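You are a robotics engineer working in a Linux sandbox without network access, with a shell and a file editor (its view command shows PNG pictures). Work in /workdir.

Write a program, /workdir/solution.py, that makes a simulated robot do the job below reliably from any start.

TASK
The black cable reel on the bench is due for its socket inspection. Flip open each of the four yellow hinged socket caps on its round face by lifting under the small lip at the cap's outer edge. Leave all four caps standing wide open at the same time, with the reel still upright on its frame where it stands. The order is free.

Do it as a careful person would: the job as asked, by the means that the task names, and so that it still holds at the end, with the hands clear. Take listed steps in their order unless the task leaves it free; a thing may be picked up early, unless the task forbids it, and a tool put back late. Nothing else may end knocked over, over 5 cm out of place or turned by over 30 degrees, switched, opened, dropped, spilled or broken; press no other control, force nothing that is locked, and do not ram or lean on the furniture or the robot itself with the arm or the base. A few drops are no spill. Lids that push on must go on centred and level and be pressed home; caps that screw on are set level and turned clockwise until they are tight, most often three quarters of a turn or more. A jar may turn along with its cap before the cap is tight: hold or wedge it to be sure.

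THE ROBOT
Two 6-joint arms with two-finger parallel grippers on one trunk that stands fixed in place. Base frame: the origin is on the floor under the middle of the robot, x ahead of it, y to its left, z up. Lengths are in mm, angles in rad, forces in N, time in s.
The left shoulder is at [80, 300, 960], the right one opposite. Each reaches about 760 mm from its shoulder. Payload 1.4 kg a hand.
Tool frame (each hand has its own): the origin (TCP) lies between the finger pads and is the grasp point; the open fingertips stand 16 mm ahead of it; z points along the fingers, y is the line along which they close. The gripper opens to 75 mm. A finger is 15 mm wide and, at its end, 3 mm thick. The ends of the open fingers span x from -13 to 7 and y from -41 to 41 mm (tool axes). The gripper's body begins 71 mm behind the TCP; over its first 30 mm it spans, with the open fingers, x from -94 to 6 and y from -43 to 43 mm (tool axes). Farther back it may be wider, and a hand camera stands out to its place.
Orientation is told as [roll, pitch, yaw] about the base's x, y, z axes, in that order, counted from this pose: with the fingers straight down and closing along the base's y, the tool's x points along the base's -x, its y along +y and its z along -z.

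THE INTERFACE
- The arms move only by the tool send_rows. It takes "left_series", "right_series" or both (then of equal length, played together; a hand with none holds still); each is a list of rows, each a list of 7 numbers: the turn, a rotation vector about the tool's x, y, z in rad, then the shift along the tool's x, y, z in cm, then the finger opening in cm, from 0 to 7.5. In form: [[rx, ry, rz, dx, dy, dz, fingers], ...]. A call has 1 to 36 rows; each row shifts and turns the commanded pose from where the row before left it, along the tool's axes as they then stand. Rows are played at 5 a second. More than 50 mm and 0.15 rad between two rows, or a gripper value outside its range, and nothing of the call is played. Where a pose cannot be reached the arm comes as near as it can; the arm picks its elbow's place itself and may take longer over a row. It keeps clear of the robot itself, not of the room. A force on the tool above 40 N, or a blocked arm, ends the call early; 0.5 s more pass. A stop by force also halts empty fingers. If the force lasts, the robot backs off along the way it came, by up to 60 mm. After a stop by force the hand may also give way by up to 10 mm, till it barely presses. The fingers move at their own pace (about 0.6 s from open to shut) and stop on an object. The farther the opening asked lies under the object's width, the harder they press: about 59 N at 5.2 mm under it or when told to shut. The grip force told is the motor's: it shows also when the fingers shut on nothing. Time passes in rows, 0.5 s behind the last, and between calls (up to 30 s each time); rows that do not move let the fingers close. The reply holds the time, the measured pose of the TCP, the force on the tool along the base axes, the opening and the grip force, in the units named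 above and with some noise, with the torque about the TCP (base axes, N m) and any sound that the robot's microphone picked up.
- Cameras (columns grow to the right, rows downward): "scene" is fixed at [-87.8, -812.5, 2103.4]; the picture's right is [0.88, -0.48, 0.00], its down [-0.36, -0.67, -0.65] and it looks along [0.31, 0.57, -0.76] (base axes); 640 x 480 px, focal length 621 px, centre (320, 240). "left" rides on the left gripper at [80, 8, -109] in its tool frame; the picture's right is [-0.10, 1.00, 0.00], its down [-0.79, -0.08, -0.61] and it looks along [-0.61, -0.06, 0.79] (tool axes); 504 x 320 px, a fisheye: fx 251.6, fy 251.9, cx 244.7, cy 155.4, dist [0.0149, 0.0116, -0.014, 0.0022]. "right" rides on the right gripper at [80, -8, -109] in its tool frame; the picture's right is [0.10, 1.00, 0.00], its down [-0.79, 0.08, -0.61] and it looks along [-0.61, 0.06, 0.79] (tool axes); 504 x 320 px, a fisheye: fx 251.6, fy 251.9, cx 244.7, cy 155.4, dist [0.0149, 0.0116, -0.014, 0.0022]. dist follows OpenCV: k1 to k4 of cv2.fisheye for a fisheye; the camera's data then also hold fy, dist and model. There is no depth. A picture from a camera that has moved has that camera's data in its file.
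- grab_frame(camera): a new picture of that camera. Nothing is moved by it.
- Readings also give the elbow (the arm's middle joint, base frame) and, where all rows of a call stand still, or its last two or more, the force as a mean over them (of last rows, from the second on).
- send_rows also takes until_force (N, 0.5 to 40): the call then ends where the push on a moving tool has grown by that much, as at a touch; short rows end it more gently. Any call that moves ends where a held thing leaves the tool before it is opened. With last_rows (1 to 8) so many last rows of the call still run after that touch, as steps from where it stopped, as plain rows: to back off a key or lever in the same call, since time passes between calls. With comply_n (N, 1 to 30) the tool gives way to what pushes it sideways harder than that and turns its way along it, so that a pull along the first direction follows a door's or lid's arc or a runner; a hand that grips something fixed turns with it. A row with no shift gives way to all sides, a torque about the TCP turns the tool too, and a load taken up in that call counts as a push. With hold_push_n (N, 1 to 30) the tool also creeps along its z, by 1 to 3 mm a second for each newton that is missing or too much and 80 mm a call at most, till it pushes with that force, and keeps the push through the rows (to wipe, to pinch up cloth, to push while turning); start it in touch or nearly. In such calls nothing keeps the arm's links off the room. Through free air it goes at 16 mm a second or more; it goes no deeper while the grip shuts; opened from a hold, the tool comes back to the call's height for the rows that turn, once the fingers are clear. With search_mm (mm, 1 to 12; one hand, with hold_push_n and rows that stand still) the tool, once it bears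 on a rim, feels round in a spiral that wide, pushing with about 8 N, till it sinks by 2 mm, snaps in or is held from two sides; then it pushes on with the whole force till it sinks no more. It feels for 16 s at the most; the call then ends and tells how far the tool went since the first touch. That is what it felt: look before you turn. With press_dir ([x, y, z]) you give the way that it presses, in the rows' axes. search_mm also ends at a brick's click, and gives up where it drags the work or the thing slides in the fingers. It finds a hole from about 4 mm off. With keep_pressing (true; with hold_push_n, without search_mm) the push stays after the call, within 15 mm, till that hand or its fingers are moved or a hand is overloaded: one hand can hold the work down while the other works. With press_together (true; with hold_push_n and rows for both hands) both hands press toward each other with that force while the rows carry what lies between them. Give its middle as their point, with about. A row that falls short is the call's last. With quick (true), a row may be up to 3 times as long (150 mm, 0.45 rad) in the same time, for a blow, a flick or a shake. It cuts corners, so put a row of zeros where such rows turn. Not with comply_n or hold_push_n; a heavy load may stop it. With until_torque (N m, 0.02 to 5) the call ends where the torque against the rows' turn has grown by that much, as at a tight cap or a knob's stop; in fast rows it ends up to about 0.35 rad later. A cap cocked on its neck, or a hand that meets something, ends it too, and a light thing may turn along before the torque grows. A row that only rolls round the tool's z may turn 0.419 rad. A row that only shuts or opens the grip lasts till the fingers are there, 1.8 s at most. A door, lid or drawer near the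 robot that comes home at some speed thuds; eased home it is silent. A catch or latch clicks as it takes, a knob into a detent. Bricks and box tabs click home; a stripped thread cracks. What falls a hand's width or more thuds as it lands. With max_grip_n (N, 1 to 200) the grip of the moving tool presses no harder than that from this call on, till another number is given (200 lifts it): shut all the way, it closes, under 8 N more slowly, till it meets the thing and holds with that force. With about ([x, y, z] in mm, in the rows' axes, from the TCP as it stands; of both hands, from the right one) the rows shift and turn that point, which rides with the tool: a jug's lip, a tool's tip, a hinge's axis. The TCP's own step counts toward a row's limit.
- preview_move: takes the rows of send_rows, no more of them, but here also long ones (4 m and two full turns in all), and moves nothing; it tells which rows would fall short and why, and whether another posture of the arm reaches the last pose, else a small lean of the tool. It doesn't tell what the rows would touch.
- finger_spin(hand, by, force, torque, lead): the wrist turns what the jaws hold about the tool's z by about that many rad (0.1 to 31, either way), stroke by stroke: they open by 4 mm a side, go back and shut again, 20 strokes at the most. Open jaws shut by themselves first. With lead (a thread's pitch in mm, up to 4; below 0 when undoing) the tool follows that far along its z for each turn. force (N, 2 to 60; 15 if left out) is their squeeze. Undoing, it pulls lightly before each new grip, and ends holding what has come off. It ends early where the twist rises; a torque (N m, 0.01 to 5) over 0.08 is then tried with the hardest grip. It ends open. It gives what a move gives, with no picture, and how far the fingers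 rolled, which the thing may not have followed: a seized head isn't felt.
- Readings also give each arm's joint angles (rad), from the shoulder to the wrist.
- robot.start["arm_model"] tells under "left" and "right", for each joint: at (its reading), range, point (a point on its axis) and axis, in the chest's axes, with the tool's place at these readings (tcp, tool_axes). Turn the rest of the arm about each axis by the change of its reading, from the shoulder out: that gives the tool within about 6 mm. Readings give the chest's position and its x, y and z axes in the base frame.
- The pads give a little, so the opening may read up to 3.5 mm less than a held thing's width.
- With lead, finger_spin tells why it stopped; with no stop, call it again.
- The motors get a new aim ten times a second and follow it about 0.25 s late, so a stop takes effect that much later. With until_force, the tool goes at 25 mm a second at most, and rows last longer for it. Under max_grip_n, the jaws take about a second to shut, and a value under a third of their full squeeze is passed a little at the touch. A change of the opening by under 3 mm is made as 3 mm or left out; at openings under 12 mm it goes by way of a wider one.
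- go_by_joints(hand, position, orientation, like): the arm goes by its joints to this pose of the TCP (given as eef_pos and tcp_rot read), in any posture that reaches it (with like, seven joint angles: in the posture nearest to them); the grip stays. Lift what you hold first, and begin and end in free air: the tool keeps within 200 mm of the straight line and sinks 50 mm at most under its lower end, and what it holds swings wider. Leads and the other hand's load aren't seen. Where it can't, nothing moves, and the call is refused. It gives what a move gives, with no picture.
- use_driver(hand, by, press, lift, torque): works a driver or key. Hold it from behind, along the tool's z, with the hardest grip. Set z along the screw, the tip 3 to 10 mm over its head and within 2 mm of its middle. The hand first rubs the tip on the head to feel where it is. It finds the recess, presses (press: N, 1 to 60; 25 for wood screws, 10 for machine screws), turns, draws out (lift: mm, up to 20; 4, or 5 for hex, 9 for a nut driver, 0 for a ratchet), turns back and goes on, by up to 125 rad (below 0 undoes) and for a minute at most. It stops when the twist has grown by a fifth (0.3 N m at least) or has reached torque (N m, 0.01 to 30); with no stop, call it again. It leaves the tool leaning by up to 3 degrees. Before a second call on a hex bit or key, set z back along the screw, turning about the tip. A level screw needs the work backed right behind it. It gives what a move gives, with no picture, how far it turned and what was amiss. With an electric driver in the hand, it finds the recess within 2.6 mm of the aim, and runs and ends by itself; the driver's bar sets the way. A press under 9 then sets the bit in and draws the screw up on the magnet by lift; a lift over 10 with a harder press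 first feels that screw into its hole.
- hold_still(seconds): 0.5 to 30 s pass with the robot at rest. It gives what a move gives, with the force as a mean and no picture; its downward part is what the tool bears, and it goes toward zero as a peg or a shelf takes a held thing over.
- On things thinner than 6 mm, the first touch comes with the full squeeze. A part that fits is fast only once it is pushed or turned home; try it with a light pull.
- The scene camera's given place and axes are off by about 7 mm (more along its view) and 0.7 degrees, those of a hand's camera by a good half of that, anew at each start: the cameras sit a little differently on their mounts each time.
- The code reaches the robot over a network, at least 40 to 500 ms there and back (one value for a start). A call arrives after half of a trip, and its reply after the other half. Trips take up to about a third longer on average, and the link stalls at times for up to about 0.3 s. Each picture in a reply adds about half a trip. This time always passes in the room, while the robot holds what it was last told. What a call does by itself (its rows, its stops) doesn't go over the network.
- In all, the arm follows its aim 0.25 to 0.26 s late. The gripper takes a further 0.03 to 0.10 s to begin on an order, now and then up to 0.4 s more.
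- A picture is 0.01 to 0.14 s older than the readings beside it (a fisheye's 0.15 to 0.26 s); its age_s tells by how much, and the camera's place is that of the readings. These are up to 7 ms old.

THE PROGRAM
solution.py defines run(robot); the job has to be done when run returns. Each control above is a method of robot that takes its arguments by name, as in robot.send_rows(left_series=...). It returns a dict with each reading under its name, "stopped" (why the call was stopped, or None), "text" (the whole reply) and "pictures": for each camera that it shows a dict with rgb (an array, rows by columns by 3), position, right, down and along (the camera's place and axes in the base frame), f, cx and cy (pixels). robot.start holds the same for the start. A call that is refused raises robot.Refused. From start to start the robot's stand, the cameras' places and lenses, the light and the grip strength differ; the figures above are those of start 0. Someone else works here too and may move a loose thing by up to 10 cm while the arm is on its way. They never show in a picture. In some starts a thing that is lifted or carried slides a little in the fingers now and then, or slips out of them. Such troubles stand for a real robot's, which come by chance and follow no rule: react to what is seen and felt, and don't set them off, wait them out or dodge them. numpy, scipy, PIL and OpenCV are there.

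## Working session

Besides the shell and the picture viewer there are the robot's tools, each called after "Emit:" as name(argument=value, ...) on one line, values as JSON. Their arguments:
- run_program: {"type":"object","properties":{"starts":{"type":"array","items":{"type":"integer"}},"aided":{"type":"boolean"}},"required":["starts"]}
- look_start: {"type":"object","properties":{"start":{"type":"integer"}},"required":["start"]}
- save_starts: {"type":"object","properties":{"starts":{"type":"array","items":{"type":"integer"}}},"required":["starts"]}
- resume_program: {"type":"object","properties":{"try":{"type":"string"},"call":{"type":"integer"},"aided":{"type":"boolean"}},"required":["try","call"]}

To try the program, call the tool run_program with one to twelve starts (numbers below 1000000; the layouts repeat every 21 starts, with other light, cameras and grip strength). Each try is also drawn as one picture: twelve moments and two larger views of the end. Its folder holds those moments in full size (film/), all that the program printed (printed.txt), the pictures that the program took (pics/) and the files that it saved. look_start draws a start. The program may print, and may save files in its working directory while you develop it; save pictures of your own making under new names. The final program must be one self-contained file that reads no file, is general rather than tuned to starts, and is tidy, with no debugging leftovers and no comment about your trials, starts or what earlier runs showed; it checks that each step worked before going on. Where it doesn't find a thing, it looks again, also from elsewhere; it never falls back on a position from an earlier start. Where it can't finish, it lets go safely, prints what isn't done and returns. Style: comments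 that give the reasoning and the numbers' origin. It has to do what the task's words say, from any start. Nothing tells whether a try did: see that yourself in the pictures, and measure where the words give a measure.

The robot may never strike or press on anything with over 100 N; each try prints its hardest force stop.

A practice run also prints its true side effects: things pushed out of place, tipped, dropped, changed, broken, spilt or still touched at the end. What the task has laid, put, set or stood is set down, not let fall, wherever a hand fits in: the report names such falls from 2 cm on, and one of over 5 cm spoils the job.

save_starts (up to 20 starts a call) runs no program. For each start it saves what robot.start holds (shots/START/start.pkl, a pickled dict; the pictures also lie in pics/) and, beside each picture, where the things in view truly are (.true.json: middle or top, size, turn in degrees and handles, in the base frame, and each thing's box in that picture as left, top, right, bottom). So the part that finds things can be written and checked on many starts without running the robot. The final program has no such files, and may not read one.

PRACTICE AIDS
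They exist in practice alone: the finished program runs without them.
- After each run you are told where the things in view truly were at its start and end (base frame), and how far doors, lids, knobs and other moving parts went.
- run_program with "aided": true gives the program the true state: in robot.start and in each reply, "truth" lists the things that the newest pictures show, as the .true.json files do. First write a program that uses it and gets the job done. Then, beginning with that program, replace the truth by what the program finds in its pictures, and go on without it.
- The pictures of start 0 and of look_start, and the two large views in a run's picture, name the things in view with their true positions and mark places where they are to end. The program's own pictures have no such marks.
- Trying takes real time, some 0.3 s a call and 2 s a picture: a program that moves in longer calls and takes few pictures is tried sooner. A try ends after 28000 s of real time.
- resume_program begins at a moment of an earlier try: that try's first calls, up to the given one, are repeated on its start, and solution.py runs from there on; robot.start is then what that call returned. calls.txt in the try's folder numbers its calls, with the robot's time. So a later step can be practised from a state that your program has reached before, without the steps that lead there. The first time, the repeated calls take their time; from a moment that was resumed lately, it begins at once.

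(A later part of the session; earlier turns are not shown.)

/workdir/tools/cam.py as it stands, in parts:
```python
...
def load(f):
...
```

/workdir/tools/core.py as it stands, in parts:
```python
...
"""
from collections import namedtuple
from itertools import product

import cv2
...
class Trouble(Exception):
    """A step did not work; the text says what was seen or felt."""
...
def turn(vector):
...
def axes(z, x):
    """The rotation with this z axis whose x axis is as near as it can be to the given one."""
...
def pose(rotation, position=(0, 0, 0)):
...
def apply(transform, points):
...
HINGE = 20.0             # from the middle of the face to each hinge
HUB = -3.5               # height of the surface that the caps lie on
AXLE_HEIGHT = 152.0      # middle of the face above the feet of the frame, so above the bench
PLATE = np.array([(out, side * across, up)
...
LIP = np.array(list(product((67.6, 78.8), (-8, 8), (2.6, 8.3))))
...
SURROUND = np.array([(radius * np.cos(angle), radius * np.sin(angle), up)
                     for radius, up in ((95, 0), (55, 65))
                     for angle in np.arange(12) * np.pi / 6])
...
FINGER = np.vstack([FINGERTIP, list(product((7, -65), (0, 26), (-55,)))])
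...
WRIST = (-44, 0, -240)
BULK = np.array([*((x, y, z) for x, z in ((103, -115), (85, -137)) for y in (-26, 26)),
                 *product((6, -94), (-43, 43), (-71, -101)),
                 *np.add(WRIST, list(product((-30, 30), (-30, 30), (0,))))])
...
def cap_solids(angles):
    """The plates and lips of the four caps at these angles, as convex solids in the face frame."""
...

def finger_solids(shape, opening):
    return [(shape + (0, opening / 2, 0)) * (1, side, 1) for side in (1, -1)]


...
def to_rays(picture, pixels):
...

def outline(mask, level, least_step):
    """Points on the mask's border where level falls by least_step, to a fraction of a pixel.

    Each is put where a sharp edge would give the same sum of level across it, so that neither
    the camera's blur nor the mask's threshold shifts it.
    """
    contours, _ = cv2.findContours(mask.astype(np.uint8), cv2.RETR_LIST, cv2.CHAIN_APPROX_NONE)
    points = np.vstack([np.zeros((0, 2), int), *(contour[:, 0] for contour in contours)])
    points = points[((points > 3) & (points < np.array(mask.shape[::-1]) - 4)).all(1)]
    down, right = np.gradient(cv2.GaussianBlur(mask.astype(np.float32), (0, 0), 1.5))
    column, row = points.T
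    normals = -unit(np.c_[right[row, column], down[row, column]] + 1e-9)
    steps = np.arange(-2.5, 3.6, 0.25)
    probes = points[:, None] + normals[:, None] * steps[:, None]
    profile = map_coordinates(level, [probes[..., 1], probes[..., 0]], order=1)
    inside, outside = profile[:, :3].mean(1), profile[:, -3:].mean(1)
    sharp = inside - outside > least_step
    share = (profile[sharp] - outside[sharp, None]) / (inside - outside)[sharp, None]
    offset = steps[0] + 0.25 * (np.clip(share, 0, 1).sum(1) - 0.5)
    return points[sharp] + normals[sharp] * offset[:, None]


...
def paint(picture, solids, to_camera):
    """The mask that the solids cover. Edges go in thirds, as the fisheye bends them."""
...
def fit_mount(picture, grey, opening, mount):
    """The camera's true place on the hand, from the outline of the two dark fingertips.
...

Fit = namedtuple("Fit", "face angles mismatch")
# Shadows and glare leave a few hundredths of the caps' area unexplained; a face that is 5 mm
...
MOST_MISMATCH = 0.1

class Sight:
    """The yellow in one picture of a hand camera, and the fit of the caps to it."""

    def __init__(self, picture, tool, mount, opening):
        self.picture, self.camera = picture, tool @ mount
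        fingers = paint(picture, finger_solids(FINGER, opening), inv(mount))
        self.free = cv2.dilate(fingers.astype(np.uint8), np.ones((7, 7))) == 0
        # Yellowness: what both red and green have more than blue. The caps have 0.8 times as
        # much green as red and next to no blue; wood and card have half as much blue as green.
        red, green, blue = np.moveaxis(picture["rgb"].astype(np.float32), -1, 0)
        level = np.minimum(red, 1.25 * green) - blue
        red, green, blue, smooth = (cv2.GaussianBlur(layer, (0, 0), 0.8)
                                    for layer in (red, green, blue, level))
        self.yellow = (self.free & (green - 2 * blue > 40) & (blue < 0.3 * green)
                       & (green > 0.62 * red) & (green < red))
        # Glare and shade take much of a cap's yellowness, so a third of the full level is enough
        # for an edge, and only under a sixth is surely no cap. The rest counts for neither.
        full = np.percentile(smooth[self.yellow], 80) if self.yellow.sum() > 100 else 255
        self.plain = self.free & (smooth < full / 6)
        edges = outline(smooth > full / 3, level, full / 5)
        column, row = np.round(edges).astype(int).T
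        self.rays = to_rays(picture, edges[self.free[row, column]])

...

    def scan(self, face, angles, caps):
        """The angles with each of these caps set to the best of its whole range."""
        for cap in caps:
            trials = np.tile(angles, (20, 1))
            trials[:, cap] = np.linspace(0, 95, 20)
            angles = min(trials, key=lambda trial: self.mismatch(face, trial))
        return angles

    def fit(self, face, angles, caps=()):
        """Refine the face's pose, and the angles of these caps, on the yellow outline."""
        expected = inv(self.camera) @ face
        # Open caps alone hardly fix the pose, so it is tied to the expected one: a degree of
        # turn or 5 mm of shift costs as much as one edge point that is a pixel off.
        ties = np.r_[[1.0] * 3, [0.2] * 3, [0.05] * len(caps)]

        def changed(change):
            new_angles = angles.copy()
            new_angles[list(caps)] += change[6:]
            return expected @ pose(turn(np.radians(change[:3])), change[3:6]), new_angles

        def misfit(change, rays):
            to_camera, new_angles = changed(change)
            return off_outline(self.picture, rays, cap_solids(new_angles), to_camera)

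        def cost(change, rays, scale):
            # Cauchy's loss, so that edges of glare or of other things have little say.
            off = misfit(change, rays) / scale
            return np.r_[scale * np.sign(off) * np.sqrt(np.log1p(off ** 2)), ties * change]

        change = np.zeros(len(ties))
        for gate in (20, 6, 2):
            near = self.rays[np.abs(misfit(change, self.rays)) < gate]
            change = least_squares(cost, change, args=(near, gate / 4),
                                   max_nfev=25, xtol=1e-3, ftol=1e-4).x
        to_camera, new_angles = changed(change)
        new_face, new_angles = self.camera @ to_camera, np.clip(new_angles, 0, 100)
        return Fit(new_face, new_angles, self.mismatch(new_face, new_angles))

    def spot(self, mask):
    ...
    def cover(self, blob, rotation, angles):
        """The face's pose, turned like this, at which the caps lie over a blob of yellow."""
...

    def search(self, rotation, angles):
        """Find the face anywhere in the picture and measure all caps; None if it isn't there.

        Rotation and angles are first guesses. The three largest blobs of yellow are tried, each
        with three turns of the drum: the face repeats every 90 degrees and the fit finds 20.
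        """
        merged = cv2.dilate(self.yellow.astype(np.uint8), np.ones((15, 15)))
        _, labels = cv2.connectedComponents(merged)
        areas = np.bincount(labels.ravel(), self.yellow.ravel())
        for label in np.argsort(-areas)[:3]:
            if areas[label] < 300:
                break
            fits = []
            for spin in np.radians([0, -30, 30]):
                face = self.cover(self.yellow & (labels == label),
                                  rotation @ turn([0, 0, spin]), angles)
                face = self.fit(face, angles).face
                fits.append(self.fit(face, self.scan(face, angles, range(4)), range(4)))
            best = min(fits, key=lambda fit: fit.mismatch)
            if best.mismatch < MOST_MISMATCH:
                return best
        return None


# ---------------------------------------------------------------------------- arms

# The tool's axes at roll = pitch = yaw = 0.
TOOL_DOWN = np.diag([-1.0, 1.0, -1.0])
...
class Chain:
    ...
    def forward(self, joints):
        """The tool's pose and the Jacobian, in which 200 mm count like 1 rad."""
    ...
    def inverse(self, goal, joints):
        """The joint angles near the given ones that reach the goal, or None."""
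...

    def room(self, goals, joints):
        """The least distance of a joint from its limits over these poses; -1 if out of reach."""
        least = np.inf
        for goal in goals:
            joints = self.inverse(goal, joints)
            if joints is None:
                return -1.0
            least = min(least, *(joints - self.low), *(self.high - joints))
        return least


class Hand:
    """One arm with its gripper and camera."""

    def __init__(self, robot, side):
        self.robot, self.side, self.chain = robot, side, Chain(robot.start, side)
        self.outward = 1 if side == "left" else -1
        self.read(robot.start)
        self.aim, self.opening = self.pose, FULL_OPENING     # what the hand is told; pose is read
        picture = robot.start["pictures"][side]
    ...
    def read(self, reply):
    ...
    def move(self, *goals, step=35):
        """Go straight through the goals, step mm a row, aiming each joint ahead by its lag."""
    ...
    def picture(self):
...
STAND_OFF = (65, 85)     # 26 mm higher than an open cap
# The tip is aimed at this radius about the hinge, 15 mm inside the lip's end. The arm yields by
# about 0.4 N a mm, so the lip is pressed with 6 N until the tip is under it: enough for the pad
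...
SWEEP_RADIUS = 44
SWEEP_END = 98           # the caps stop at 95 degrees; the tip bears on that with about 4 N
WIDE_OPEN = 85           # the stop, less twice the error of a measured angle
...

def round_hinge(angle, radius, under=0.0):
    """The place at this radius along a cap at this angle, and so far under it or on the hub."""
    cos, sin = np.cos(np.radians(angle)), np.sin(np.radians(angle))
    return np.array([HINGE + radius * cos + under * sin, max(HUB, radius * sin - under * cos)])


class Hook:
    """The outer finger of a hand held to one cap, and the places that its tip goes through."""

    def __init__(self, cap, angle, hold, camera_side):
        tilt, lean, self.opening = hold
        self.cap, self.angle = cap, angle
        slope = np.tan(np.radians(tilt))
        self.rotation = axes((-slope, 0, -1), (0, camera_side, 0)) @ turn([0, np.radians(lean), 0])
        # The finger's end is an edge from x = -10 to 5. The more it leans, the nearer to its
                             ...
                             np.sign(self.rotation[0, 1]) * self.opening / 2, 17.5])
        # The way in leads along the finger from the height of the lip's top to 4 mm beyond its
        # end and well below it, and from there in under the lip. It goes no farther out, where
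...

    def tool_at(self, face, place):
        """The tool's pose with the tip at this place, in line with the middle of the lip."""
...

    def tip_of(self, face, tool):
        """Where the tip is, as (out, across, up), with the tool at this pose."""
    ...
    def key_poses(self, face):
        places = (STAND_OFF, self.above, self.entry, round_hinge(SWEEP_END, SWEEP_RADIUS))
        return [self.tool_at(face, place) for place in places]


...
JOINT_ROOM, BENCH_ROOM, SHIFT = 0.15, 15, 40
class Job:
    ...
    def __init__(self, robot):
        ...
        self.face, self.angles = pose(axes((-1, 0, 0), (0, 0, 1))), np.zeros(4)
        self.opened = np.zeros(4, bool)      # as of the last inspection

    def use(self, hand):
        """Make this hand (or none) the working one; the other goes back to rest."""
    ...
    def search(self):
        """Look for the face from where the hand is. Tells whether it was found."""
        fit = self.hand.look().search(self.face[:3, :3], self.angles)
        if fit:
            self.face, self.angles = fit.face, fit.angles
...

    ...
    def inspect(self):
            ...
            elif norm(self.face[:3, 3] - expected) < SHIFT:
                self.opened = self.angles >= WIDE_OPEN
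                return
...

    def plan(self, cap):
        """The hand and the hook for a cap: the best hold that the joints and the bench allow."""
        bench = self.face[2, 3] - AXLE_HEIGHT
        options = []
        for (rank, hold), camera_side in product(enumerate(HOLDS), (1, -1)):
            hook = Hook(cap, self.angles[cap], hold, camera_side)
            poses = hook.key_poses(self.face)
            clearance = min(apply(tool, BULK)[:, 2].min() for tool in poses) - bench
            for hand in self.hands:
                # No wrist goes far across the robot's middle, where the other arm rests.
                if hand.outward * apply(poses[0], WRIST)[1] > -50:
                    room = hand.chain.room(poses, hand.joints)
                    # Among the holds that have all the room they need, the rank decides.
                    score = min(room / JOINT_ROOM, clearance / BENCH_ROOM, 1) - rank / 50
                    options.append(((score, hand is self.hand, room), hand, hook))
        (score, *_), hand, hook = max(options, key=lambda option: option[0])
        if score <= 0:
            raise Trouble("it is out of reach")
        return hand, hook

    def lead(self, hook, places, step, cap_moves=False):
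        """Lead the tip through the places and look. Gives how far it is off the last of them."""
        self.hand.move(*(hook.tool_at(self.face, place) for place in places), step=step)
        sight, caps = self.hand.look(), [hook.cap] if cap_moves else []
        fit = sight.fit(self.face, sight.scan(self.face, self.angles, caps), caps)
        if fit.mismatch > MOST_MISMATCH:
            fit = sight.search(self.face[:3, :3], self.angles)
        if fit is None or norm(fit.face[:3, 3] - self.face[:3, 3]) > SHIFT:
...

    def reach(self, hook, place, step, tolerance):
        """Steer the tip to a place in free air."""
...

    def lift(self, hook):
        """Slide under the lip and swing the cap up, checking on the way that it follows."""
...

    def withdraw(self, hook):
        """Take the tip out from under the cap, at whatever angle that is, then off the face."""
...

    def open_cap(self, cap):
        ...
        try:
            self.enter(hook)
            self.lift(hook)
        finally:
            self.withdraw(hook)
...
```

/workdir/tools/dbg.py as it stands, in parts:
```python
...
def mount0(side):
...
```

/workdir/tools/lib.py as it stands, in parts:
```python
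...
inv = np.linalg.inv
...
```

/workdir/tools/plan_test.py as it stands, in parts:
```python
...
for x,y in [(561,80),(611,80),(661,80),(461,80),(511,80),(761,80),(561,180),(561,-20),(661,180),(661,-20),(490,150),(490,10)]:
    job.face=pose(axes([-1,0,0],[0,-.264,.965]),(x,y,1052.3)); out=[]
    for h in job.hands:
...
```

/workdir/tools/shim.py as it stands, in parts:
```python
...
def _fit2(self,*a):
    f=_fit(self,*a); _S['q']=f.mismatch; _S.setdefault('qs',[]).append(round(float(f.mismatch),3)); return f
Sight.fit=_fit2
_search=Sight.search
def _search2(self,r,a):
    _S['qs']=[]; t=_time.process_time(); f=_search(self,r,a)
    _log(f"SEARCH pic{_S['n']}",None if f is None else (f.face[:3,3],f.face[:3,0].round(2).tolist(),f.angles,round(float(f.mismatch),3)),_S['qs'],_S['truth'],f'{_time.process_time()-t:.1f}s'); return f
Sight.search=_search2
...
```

```bash
cd /workdir && cat > tools/ed.py <<'EOF'
s=open('tools/core.py').read()
def rep(a,b):
    global s
    assert s.count(a)==1,(s.count(a),a)
    s=s.replace(a,b)
def span(a,b,new):
    global s
    i=s.index(a); j=s.index(b,i); s=s[:i]+new+s[j:]
def save(): open('tools/core.py','w').write(s)
EOF
python3 - <<'EOF'
import sys; sys.path.insert(0,'tools')
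from ed import *
span('Fit = namedtuple','class Sight','''class Fit(NamedTuple):
    """A pose of the face and angles of the caps, and how well a picture bears them out."""
    face: np.ndarray
    angles: np.ndarray
    mismatch: float      # share of the caps' area that the picture contradicts
    outlined: float      # share of their outline that the picture shows

    def good(self):
        # Shade and glare cost a few hundredths of the area and up to a third of the outline.
        # A face that is 5 mm off contradicts over a tenth of the area.
        return self.mismatch < 0.1 and self.outlined > 0.55


''')
rep('from collections import namedtuple\nfrom itertools import product\n','from collections import Counter\nfrom itertools import product\nfrom typing import NamedTuple\n')
span('        # Yellowness:','    def scan(','''        # Yellowness is what both red and green have more than blue. The caps have 0.8 times as
        # much green as red (0.55 in shade) and next to no blue; wood and card have half as much
        # blue as green.
        red, green, blue = np.moveaxis(picture["rgb"].astype(np.float32), -1, 0)
        level = np.minimum(red, 1.25 * green) - blue
        red, green, blue, smooth = (cv2.GaussianBlur(layer, (0, 0), 0.8)
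                                    for layer in (red, green, blue, level))
        self.yellow = (self.free & (green - 2 * blue > 40) & (blue < 0.3 * green)
                       & (green > 0.52 * red) & (green < red))
        # Glare and shade take much of a cap's yellowness, so a third of the full level is enough
        # for an edge, and only under a sixth is surely no cap. The rest counts for neither.
        full = np.percentile(smooth[self.yellow], 80) if self.yellow.sum() > 100 else 0
        full = max(full, 120)
        self.plain = self.free & (smooth < full / 6)
        edges = outline(smooth > full / 3, level, full / 5)
        column, row = np.round(edges).astype(int).T
        self.rays = to_rays(picture, edges[self.free[row, column]])
        marks = np.zeros_like(self.free)
        marks[row, column] = True
        self.near_edge = grow(marks, 2)

    def mismatch(self, face, angles):
        """The share of the caps' area in which model and picture contradict each other."""
        to_camera = inv(self.camera) @ face
        caps = paint(self.picture, cap_solids(angles), to_camera) & self.free
        yellow = paint(self.picture, [SURROUND], to_camera) & self.yellow
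        return (np.sum(caps & self.plain) + np.sum(yellow & ~caps)) / (np.sum(caps | yellow) + 1)

    def judge(self, face, angles):
        caps = paint(self.picture, cap_solids(angles), inv(self.camera) @ face)
        border = caps & grow(~caps, 1) & self.free
        # The whole outline is over 200 px long; a small rest of it in view proves nothing.
        outlined = np.sum(border & self.near_edge) / max(border.sum(), 200)
        return Fit(face, angles, self.mismatch(face, angles), outlined)

''')
rep('''        fingers = paint(picture, finger_solids(FINGER, opening), inv(mount))
        self.free = cv2.dilate(fingers.astype(np.uint8), np.ones((7, 7))) == 0
''','''        self.free = ~grow(paint(picture, finger_solids(FINGER, opening), inv(mount)), 3)
''')
rep('''def outline(mask''','''def grow(mask, pixels):
    return cv2.dilate(mask.astype(np.uint8), np.ones((2 * pixels + 1,) * 2)) > 0


def outline(mask''')
rep('''        new_face, new_angles = self.camera @ to_camera, np.clip(new_angles, 0, 100)
        return Fit(new_face, new_angles, self.mismatch(new_face, new_angles))
''','''        return self.judge(self.camera @ to_camera, new_angles)
''')
span('        merged = cv2.dilate(self.yellow','\n\n# ---------------------------------------------------------------------------- arms','''        _, labels = cv2.connectedComponents(grow(self.yellow, 7).astype(np.uint8))
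        areas = np.bincount(labels.ravel(), self.yellow.ravel())
        for label in [label for label in np.argsort(-areas)[:3] if areas[label] > 300]:
            fits = []
            for spin in np.radians([0, -30, 30]):
                face = self.cover(self.yellow & (labels == label),
                                  rotation @ turn([0, 0, spin]), angles)
                face = self.fit(face, angles).face
                fit = self.fit(face, self.scan(face, angles, range(4)), range(4))
                fits.append(self.fit(fit.face, at_stops(fit.angles)))
            if any(fit.good() for fit in fits):
                return min(filter(Fit.good, fits), key=lambda fit: fit.mismatch - fit.outlined)
        return None
''')
rep('''def finger_solids(shape''','''def at_stops(angles):
    """Measured angles, put on the stop where they are nearer to it than they can be measured."""
    return np.where(angles < 7, 0, np.where(angles > WIDE_OPEN - 7, WIDE_OPEN, angles))


def finger_solids(shape''')
rep('''AXLE_HEIGHT = 152.0 ''','''WIDE_OPEN = 95.0         # where a cap meets its stop; it is shut at 0
AXLE_HEIGHT = 152.0 ''')
rep('np.linspace(0, 95, 20)','np.linspace(0, WIDE_OPEN, 20)')
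span('    def room(self, goals','class Hand:','''    def room(self, goals, joints):
        """How many rad the arm has to spare over these poses; -1 if one is out of reach.

        The Jacobian's least singular value counts too: it goes to zero as the elbow straightens,
        and at 0.2 the arm can still stretch by 35 mm.
        """
        least = np.inf
        for goal in goals:
            joints = self.inverse(goal, joints)
            if joints is None:
                return -1.0
            bend = norm(self.forward(joints)[1], -2) - 0.05
            least = min(least, bend, *(joints - self.low), *(self.high - joints))
        return least


''')
span('# The tip is aimed at this radius','def round_hinge','''LIP_END = LIP[:, 0].max() - HINGE        # its radius about the hinge

# Ways to hold the hand: (tilt, lean, opening). Tilt turns the fingers from the face's normal so
# that they point under the lip; more than 40 degrees would take the wrist among the things beside
# the reel. At 50 mm the idle finger passes over an open cap opposite from 25 degrees on, and over
# open neighbours at 40. Lean swings the hand sideways, away from its camera. Low over the bench,
# only little tilt, much lean and the full opening leave room for the hand.
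HOLDS = [*product((40, 30, 25), (0, 15, -15), (50,)), (20, 35, 75), (20, 40, 75), (15, 40, 75)]


''')
rep('''class Hook:''','''def sweep(start, end):
    """The places that swing a cap from one angle to the other, 5 degrees apart.

    They begin 15 mm inside the lip's end. The arm yields by about 0.4 N a mm, so the lip is
    pressed with 6 N until the tip is under it: enough for the pad to carry it through the cap's
    snap, and half of what would slide the reel. Later they lie farther out, clear of other caps.
    """
    return [round_hinge(angle, np.interp(angle, (45, 75), (LIP_END - 15, LIP_END - 11)))
            for angle in np.arange(end, start, -5)[::-1]]


class Hook:''')
span('        # The way in leads along','    def tool_at','''        # The way in leads along the finger from the height of the lip's top to just beyond its
        # end and well below it. It goes no farther out, where the reel has its crank.
        self.entry = round_hinge(angle, LIP_END + 2, 7)
        self.near = self.entry + (12 * slope, 12)
        self.above = self.near + (0, 16)

''')
rep('self.entry, round_hinge(SWEEP_END, SWEEP_RADIUS))','self.entry, round_hinge(WIDE_OPEN, LIP_END))')
rep('self.opened = self.angles >= WIDE_OPEN','self.opened = self.angles == WIDE_OPEN')
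span('    def plan(self, cap)','    def lead(self','''    def plan(self, cap):
        """The hand and the hook for a cap: the most tilt that the arm and the bench allow."""
        bench = self.face[2, 3] - AXLE_HEIGHT
        options = []
        for hold, camera_side in product(HOLDS, (1, -1)):
            hook = Hook(cap, self.angles[cap], hold, camera_side)
            poses = hook.key_poses(self.face)
            clearance = min(apply(tool, BULK)[:, 2].min() for tool in poses) - bench
            for hand in self.hands:
                # No wrist goes far across the robot's middle, where the other arm rests.
                if clearance < BENCH_ROOM / 2 or hand.outward * apply(poses[0], WRIST)[1] < -50:
                    continue
                room = hand.chain.room(poses, hand.joints)
                if room > 0:
                    # 10 degrees of tilt weigh like a seventh of the room needed. A hold that
                    # has been tried on this cap gives way to one that is nearly as good.
                    score = (min(room / JOINT_ROOM, clearance / BENCH_ROOM, 1) + hold[0] / 70
                             - abs(hold[1]) / 500 - self.tried[cap, hold] / 10)
                    options.append(((score, hand is self.hand, room), hand, hook, hold))
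        if not options:
            raise Trouble("it is out of reach")
        _, hand, hook, hold = max(options, key=lambda option: option[0])
        self.tried[cap, hold] += 1
        return hand, hook

''')
rep('''        self.opened = np.zeros(4, bool)      # as of the last inspection
''','''        self.opened = np.zeros(4, bool)      # as of the last inspection
        self.tried = Counter()               # how often each hold was used on each cap
''')
rep('if fit.mismatch > MOST_MISMATCH:','if not fit.good():')
span('    def lift(self, hook)','    def withdraw','''    def slide_under(self, hook):
        """Slide the tip in till it is at the lip; the pad may stick on the hub on its way."""
        for depth in (10, 15, 20):
            self.lead(hook, [round_hinge(hook.angle, LIP_END - depth, 2)], 4, cap_moves=True)
            out, _, up = hook.tip_of(self.face, self.hand.pose)
            if np.hypot(out - HINGE, up) < LIP_END + 1:
                return
        raise Trouble("the fingertip does not get under the lip")

    def lift(self, hook):
        """Swing the cap up to its stop, checking on the way that it follows."""
        done = hook.angle
        for angle in (hook.angle + 30, hook.angle + 60):
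            if angle < WIDE_OPEN - 15:
                self.lead(hook, sweep(done, angle), 5, cap_moves=True)
                # The soft arm lets the cap trail by up to 15 degrees; 5 more for measuring.
                if self.angles[hook.cap] < angle - 20:
                    raise Trouble("the cap does not follow the finger")
                done = angle
        # The tip is behind the cap's plate, and aimed 3 degrees past the stop it presses with 4 N.
        places = sweep(done, WIDE_OPEN + 3)
        self.hand.move(*(hook.tool_at(self.face, place) for place in places), step=5)
        self.angles[hook.cap] = WIDE_OPEN    # a first guess for the inspection that follows

''')
rep('''            self.lift(hook)
''','''            self.slide_under(hook)
            self.lift(hook)
''')
save()
t=open('tools/shim.py').read()
t=t.replace("_S['q']=f.mismatch; _S.setdefault('qs',[]).append(round(float(f.mismatch),3))","_S['q']=f'{f.mismatch:.3f}/{f.outlined:.2f}'; _S.setdefault('qs',[]).append(_S['q'])")
t=t.replace("""f"q {_S['q']:.3f}\"""","""f"q {_S['q']}\"""").replace("round(float(f.mismatch),3)),_S['qs']","f'{f.mismatch:.3f}/{f.outlined:.2f}'),*_S['qs'][2::3]")
open('tools/shim.py','w').write(t)
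EOF
python3 tools/plan_test.py | tail -12
cat > tools/t4.py <<'EOF'
# re-fit all pictures of a logged aided run, from the true angles
import sys,re,glob,ast; sys.path.insert(0,'tools')
from core import *
from cam import load
from dbg import mount0
np.set_printoptions(precision=1,suppress=True,linewidth=200)
d=sys.argv[1]
fs=[f for f in sorted(glob.glob(d+'/pics/*.png')) if '/000_' not in f]
M={}
for f in fs[:2]:
    p=load(f); side=f.split('_')[-1][:-4]; M[side]=fit_mount(p,cv2.cvtColor(p['rgb'],cv2.COLOR_RGB2GRAY),75,mount0(side))[0]
seen=set(); w=75
for l in open(d+'/log.txt'):
    if '===' in l: w=75 if 'lean 35' in l or 'lean 40' in l else 50
    m=re.search(r'pic(\d+).*TRUE (\[.*\]\])',l)
    if not m or m[1] in seen: continue
    seen.add(m[1]); n=int(m[1]); T=ast.literal_eval(m[2]); f=fs[n-1]; p=load(f); side=f.split('_')[-1][:-4]
    tool=pose(axes(p['along'],p['right']),p['position'])@inv(mount0(side))
    S=Sight(p,tool,M[side],75 if 'SEARCH' in l and 'None' not in l else w); a=np.array(T[:4],float); R=axes([-1,0,0],[0,-.264,.965])
    face=S.cover(S.yellow|(~S.plain&S.free&grow(S.yellow,4)),R,a) if 0 else pose(R,(568,79,1046))
    fit=S.fit(face,a); fit=S.fit(fit.face,a); s=S.search(R,a)
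    print(n,a,fit.face[:3,3],f'{fit.mismatch:.3f}/{fit.outlined:.2f}',S.yellow.sum(),'|',None if s is None else (s.face[:3,3],s.angles,f'{s.mismatch:.3f}/{s.outlined:.2f}'))
EOF
python3 tools/t4.py runs/009_start0 | awk 'NR<=14 || (NR>=22 && NR<=33) || NR>45' | sed 's/array//g'
```

```text
561 80 l 0.28 d260 r 0.16 d260 | b:l 20,35 camdn r0.18 c20 tr0.18 | t:l 40,15 camdn r0.20 c174 tr0.28 | l:l 40,0 camdn r0.33 c67 tr0.31 | r:r 40,15 camdn r0.36 c35 tr0.33 0.4s
611 80 l 0.28 d260 r 0.20 d260 | b:l 20,40 camdn r0.31 c24 tr0.30 | t:l 30,0 camdn r0.20 c150 tr0.26 | l:l 40,-15 camdn r0.30 c34 tr0.30 | r:r 40,15 camdn r0.35 c35 tr0.33 0.4s
661 80 l 0.27 d260 l 0.27 d260 | b:l 15,40 camdn r0.34 c39 tr0.28 | t:l 25,0 camdn r0.18 c141 tr0.27 | l:l 40,15 camdn r0.22 c105 tr0.29 | r:r 30,15 camdn r0.32 c41 tr0.34 0.5s
461 80 l 0.25 d260 r 0.15 d260 | b:l 15,40 camdn r0.18 c39 tr0.18 | t:l 40,0 camup r0.18 c147 tr0.23 | l:l 40,0 camdn r0.33 c67 tr0.28 | r:r 40,15 camdn r0.34 c35 tr0.31 0.4s
511 80 l 0.27 d260 r 0.16 d260 | b:l 20,40 camdn r0.18 c24 tr0.23 | t:l 40,-15 camup r0.21 c167 tr0.28 | l:l 40,15 camdn r0.33 c105 tr0.30 | r:r 25,15 camdn r0.34 c45 tr0.32 0.4s
761 80 l 0.18 d260 l 0.18 d260 | b:l 20,35 camdn r0.26 c20 tr0.20 | top none | l:l 40,-15 camdn r0.27 c34 tr0.22 | r:r 25,0 camdn r0.23 c13 tr0.34 0.6s
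561 180 l 0.34 d260 l 0.34 d260 | b:l 20,40 camdn r0.21 c24 tr0.21 | t:l 40,0 camdn r0.24 c169 tr0.30 | l:l 30,0 camdn r0.32 c60 tr0.33 | r:r 30,15 camdn r0.32 c41 tr0.33 0.6s
561 -20 l 0.22 d260 r 0.24 d260 | b:l 20,35 camdn r0.25 c20 tr0.24 | t:r 40,-15 camdn r0.24 c156 tr0.31 | l:l 30,-15 camdn r0.33 c28 tr0.32 | r:r 40,15 camdn r0.33 c35 tr0.32 0.4s
661 180 l 0.32 d260 l 0.32 d260 | b:l 15,40 camdn r0.28 c39 tr0.28 | t:l 30,-15 camup r0.21 c145 tr0.30 | l:l 30,15 camdn r0.26 c98 tr0.32 | r:l 25,15 camdn r0.18 c45 tr0.19 0.6s
661 -20 l 0.19 d260 r 0.22 d260 | b:l 20,35 camdn r0.40 c20 tr0.22 | t:r 25,-15 camdn r0.22 c128 tr0.31 | l:l 40,0 camdn r0.30 c67 tr0.34 | r:r 20,35 camdn r0.20 c104 tr0.29 0.5s
490 150 l 0.31 d260 r 0.16 d260 | b:l 15,40 camdn r0.19 c39 tr0.19 | t:l 40,15 camdn r0.30 c174 tr0.32 | l:l 25,0 camdn r0.32 c57 tr0.32 | r:l 20,40 camdn r0.18 c117 tr0.22 0.5s
490 10 l 0.22 d260 r 0.21 d260 | b:l 20,40 camdn r0.20 c24 tr0.25 | t:l 30,15 camdn r0.17 c156 tr0.17 | l:l 40,15 camdn r0.34 c105 tr0.25 | r:r 30,15 camdn r0.34 c41 tr0.31 0.4s
3 [ 0.1  0.  -0.  -0. ] [ 561.7   69.5 1044.5] 0.019/1.00 3453 | (([ 562.1,   69.2, 1044.5]), ([0., 0., 0., 0.]), '0.020/1.00')
4 [ 0.1  0.  -0.  -0. ] [ 567.9   78.3 1043.1] 0.011/1.00 10325 | (([ 567.9,   78.3, 1043.1]), ([0., 0., 0., 0.]), '0.011/1.00')
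5 [ 0.1  0.  -0.  -0. ] [ 568.3   79.4 1047.7] 0.001/1.00 7056 | (([ 568.3,   79.4, 1047.7]), ([0., 0., 0., 0.]), '0.001/1.00')
6 [ 0.1  0.  -0.  -0. ] [ 567.8   80.8 1049.1] 0.001/1.00 8631 | (([ 567.8,   80.8, 1049.1]), ([0., 0., 0., 0.]), '0.001/1.00')
7 [ 0.1  0.  -0.  -0. ] [ 568.1   81.5 1048.1] 0.001/0.98 8603 | (([ 568.1,   81.5, 1048.1]), ([95.,  0.,  0.,  0.]), '0.019/0.92')
8 [ 0.1  0.  -0.  -0. ] [ 567.7   82.4 1048.3] 0.003/0.99 9133 | (([ 567.6,   82.2, 1048.4]), ([95.,  0.,  0.,  0.]), '0.031/0.90')
9 [ 0.1  0.  23.6 -0. ] [ 566.3   79.1 1049. ] 0.003/0.98 8669 | (([ 566.2,   79.1, 1049. ]), ([ 0. ,  0. , 22.5,  0. ]), '0.003/0.98')
10 [ 0.1  0.  63.1 -0. ] [ 566.9   78.8 1048.6] 0.011/0.93 11701 | (([ 566.8,   78.9, 1048.5]), ([ 0. ,  0. , 59.9,  0. ]), '0.004/1.00')
11 [ 0.1  0.  95.  -0. ] [ 569.    78.7 1043.7] 0.017/0.97 8609 | (([ 569. ,   78.7, 1043.7]), ([ 0.,  0., 95.,  0.]), '0.017/0.97')
12 [ 0.1  0.  95.  -0. ] [ 565.5   81.8 1041.7] 0.022/0.96 10907 | (([ 565.7,   81.8, 1041.6]), ([ 0.,  0., 95.,  0.]), '0.022/0.96')
13 [ 0.1  0.  95.  -0. ] [ 565.6   85.9 1044. ] 0.014/0.87 12821 | (([ 565.6,   85.9, 1043.9]), ([ 0.,  0., 95.,  0.]), '0.014/0.87')
14 [ 0.1  0.  95.  -0. ] [ 569.8   80.9 1043.2] 0.019/0.96 8261 | (([ 569.8,   80.9, 1043.2]), ([ 0.,  0., 95.,  0.]), '0.019/0.96')
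15 [ 0.1  0.  95.  -0. ] [ 565.2   82.5 1042.2] 0.024/0.96 10965 | (([ 565.3,   82.5, 1042.1]), ([ 0.,  0., 95.,  0.]), '0.025/0.96')
16 [ 0.1  0.  95.  -0. ] [ 565.3   86.2 1044. ] 0.011/0.87 12833 | (([ 565.4,   86.1, 1044. ]), ([ 0.,  0., 95.,  0.]), '0.011/0.87')
24 [ 0.1  0.  95.  -0. ] [ 569.4   81.1 1043.1] 0.018/0.98 8359 | (([ 569.3,   81.1, 1043.1]), ([ 0.,  0., 95.,  0.]), '0.017/0.98')
25 [ 0.1  0.  95.  -0. ] [ 566.6   77.2 1047.2] 0.003/0.99 4012 | (([ 566.6,   77.2, 1047.2]), ([ 0.,  0., 95.,  0.]), '0.003/0.99')
26 [ 0.1  0.  95.  -0. ] [ 564.2   79.6 1047.9] 0.006/0.97 4546 | (([ 564.2,   79.6, 1047.9]), ([ 0.,  0., 95.,  0.]), '0.006/0.98')
27 [ 0.1  0.  95.  -0. ] [ 563.3   81.  1048.1] 0.012/0.93 4396 | (([ 563.3,   81. , 1048.1]), ([ 0.,  0., 95.,  0.]), '0.012/0.93')
28 [ 0.1  0.  95.  -0. ] [ 562.3   78.2 1048.4] 0.012/0.88 4086 | (([ 562.3,   78.2, 1048.4]), ([ 0.,  0., 95.,  0.]), '0.012/0.88')
29 [ 0.1 28.7 94.9 -0. ] [ 564.7   77.3 1048.4] 0.004/0.93 4077 | (([ 564. ,   78.1, 1047.7]), ([ 0. , 24.5, 95. , 27.9]), '0.039/0.87')
30 [ 0.  31.8 94.8 -0. ] [ 570.3   77.7 1043.5] 0.017/0.98 8076 | (([ 569.8,   77.6, 1043.4]), ([ 0. , 30.5, 95. ,  0. ]), '0.018/0.99')
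31 [ 0.  31.8 94.8 -0. ] [ 567.    77.7 1046.8] 0.002/1.00 3026 | (([ 567. ,   77.3, 1046.8]), ([ 0. , 30.7, 95. ,  0. ]), '0.001/1.00')
32 [ 0.  31.8 94.8 -0. ] [ 566.1   78.1 1047.3] 0.003/0.97 3033 | (([ 566.3,   77.5, 1047.4]), ([ 0. , 30.6, 95. ,  0. ]), '0.003/0.96')
33 [ 0.  31.8 94.8 -0. ] [ 565.6   79.7 1047.3] 0.006/0.95 3252 | (([ 566.1,   78.3, 1047.5]), ([ 0. , 30.1, 95. ,  0. ]), '0.007/0.92')
34 [ 0.  31.8 94.8 -0. ] [ 564.6   77.8 1047.9] 0.007/0.97 3651 | (([ 564.7,   76.9, 1048. ]), ([ 0., 30., 95.,  0.]), '0.008/0.95')
35 [ 0.  31.8 94.8 -0. ] [ 569.1   77.6 1043.4] 0.011/0.97 8256 | (([ 569.5,   77.5, 1043.4]), ([ 0. , 30.5, 95. ,  0. ]), '0.012/0.97')
48 [ 0.  31.8 94.8 -0. ] [ 569.2   77.8 1043.3] 0.012/0.97 8252 | (([ 569.5,   77.7, 1043.4]), ([ 0. , 30.6, 95. ,  0. ]), '0.012/0.97')
49 [ 0.  31.8 94.8 -0. ] [ 563.9   85.8 1055.8] 0.006/0.98 6650 | (([ 563.7,   85.8, 1055.8]), ([ 0. , 30.2, 95. ,  0. ]), '0.008/0.97')
50 [ 0.  31.8 94.8 -0. ] [ 563.5   80.3 1055.9] 0.007/0.96 7860 | (([ 562.7,   80.3, 1056. ]), ([ 0. , 27.6, 95. ,  0. ]), '0.007/0.95')
51 [ 0.  31.8 94.8 -0. ] [ 562.7   79.3 1056. ] 0.011/0.95 6963 | (([ 562.1,   79.9, 1056.5]), ([ 0. , 27.3, 95. ,  0. ]), '0.009/0.96')
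52 [ 0.  31.8 94.8 -0. ] [ 561.1   81.6 1056. ] 0.012/0.91 6852 | (([ 560.6,   82. , 1056.4]), ([ 0. , 27.9, 95. ,  0. ]), '0.014/0.89')
53 [ 0.  31.8 94.7  9.9] [ 562.    84.5 1057.2] 0.009/0.94 7484 | (([ 561.5,   84.6, 1057.3]), ([ 0. , 28.5, 95. ,  9.9]), '0.006/0.95')
54 [ 0.  31.8 94.7 12.8] [ 569.4   85.7 1048.4] 0.015/0.99 8081 | (([ 569.8,   85.7, 1048.4]), ([ 0. , 30.6, 95. ,  9.1]), '0.017/0.99')
55 [ 0.  31.8 94.7 12.8] [ 567.    84.3 1054.9] 0.005/0.99 6125 | (([ 566.7,   84.4, 1055.1]), ([ 0. , 29.7, 95. , 12. ]), '0.005/0.98')
56 [ 0.  31.8 94.7 12.8] [ 564.7   82.  1055.7] 0.008/0.98 6911 | (([ 563.7,   81.9, 1055.6]), ([ 0. , 27.2, 95. , 13.2]), '0.004/0.99')
57 [ 0.  31.8 94.7 12.8] [ 564.5   81.  1055.3] 0.007/0.98 6659 | (([ 563.5,   81.1, 1055.5]), ([ 0. , 27. , 95. , 13.2]), '0.007/0.96')
58 [ 0.  31.8 94.7 12.8] [ 563.5   83.1 1055.2] 0.011/0.95 6953 | (([ 562.8,   83.4, 1055.5]), ([ 0. , 27.7, 95. , 13. ]), '0.007/0.97')
59 [ 0.  31.8 94.6 40.3] [ 564.9   84.1 1057.4] 0.009/0.96 6146 | (([ 563.7,   83.9, 1057.1]), ([ 0. , 29.9, 95. , 38.2]), '0.006/0.96')
60 [ 0.  31.8 94.6 69.2] [ 564.8   83.6 1056.2] 0.012/0.94 5257 | (([ 564.8,   83.5, 1056.2]), ([ 0. , 29.8, 85.5, 71.9]), '0.019/0.93')
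61 [ 0.  31.8 94.5 95. ] [ 571.2   87.1 1048.5] 0.028/0.89 6015 | (([ 571.6,   87.1, 1048.5]), ([ 0. , 30.8, 95. , 95. ]), '0.029/0.89')
```

```bash
cd /workdir && python3 - <<'EOF'
import sys; sys.path.insert(0,'tools')
from ed import *
span('    def search(self, rotation, angles):','        _, labels = cv2.connectedComponents(grow','''    def search(self, rotation, angles, caps):
        """Find the face anywhere in the picture and measure these caps; None if it isn't there.

        Rotation and angles are first guesses. The three largest blobs of yellow are tried, each
        with three turns of the drum: the face repeats every 90 degrees and the fit finds 20.
        """
''')
rep('self.scan(face, angles, range(4)), range(4))','self.scan(face, angles, caps), caps)')
rep('search(self.face[:3, :3], self.angles)\n        if fit:','search(self.face[:3, :3], self.angles, range(4))\n        if fit:')
rep('sight.search(self.face[:3, :3], self.angles)','sight.search(self.face[:3, :3], self.angles, caps)')
rep('self.outlined > 0.55','self.outlined > 0.65')
rep('up to a third of the outline','up to a fifth of the outline')
save()
EOF
sed -i 's/def _search2(self,r,a):/def _search2(self,r,a,c):/; s/f=_search(self,r,a)/f=_search(self,r,a,c)/' tools/shim.py
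sed -i 's/s=S.search(R,a)/s=S.search(R,a,range(4))/' tools/t4.py
sed -i 's/; out=\[\]$/; out=[]; job.tried.clear()/' tools/plan_test.py
python3 tools/plan_test.py | tail -12; cat tools/core.py tools/shim.py > solution.py
```

```text
561 80 l 0.28 d260 r 0.16 d260 | b:l 20,35 camdn r0.18 c20 tr0.18 | t:l 40,15 camdn r0.20 c174 tr0.28 | l:l 40,0 camdn r0.33 c67 tr0.31 | r:r 40,15 camdn r0.36 c35 tr0.33 0.4s
611 80 l 0.28 d260 r 0.20 d260 | b:l 20,35 camdn r0.24 c20 tr0.24 | t:l 30,0 camdn r0.20 c150 tr0.26 | l:l 40,0 camdn r0.31 c67 tr0.31 | r:r 40,15 camdn r0.35 c35 tr0.33 0.5s
661 80 l 0.27 d260 l 0.27 d260 | b:l 20,35 camdn r0.33 c20 tr0.29 | t:l 25,0 camdn r0.18 c141 tr0.27 | l:l 40,0 camdn r0.29 c67 tr0.29 | r:r 40,15 camdn r0.32 c35 tr0.34 0.6s
461 80 l 0.25 d260 r 0.15 d260 | b:l 15,40 camdn r0.18 c39 tr0.18 | t:l 40,0 camup r0.18 c147 tr0.23 | l:l 40,0 camdn r0.33 c67 tr0.28 | r:r 40,15 camdn r0.34 c35 tr0.31 0.4s
511 80 l 0.27 d260 r 0.16 d260 | b:l 20,40 camdn r0.18 c24 tr0.23 | t:l 40,15 camdn r0.22 c174 tr0.22 | l:l 40,0 camdn r0.33 c67 tr0.30 | r:r 40,15 camdn r0.35 c35 tr0.32 0.4s
761 80 l 0.18 d260 l 0.18 d260 | b:l 20,35 camdn r0.26 c20 tr0.20 | top none | l:l 40,-15 camdn r0.27 c34 tr0.22 | r:r 25,0 camdn r0.23 c13 tr0.34 0.7s
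561 180 l 0.34 d260 l 0.34 d260 | b:l 20,40 camdn r0.21 c24 tr0.21 | t:l 40,0 camdn r0.24 c169 tr0.30 | l:l 40,0 camdn r0.27 c67 tr0.28 | r:r 40,15 camdn r0.35 c35 tr0.32 0.6s
561 -20 l 0.22 d260 r 0.24 d260 | b:l 20,35 camdn r0.25 c20 tr0.24 | t:r 40,-15 camdn r0.24 c156 tr0.31 | l:l 40,0 camdn r0.35 c67 tr0.33 | r:r 40,15 camdn r0.33 c35 tr0.32 0.4s
661 180 l 0.32 d260 l 0.32 d260 | b:l 20,35 camdn r0.29 c20 tr0.29 | t:l 30,0 camdn r0.21 c150 tr0.30 | l:l 40,0 camdn r0.26 c67 tr0.28 | r:r 40,15 camdn r0.26 c35 tr0.34 0.6s
661 -20 l 0.19 d260 r 0.22 d260 | b:l 20,35 camdn r0.40 c20 tr0.22 | t:r 30,-15 camdn r0.18 c137 tr0.29 | l:l 40,0 camdn r0.30 c67 tr0.34 | r:r 40,15 camdn r0.32 c35 tr0.34 0.4s
490 150 l 0.31 d260 r 0.16 d260 | b:l 15,40 camdn r0.19 c39 tr0.19 | t:l 40,0 camup r0.23 c147 tr0.27 | l:l 40,0 camdn r0.29 c67 tr0.32 | r:r 40,15 camdn r0.35 c35 tr0.32 0.6s
490 10 l 0.22 d260 r 0.21 d260 | b:l 20,40 camdn r0.20 c24 tr0.25 | t:r 40,0 camdn r0.19 c169 tr0.25 | l:l 40,0 camdn r0.35 c67 tr0.31 | r:r 40,15 camdn r0.33 c35 tr0.31 0.4s
```

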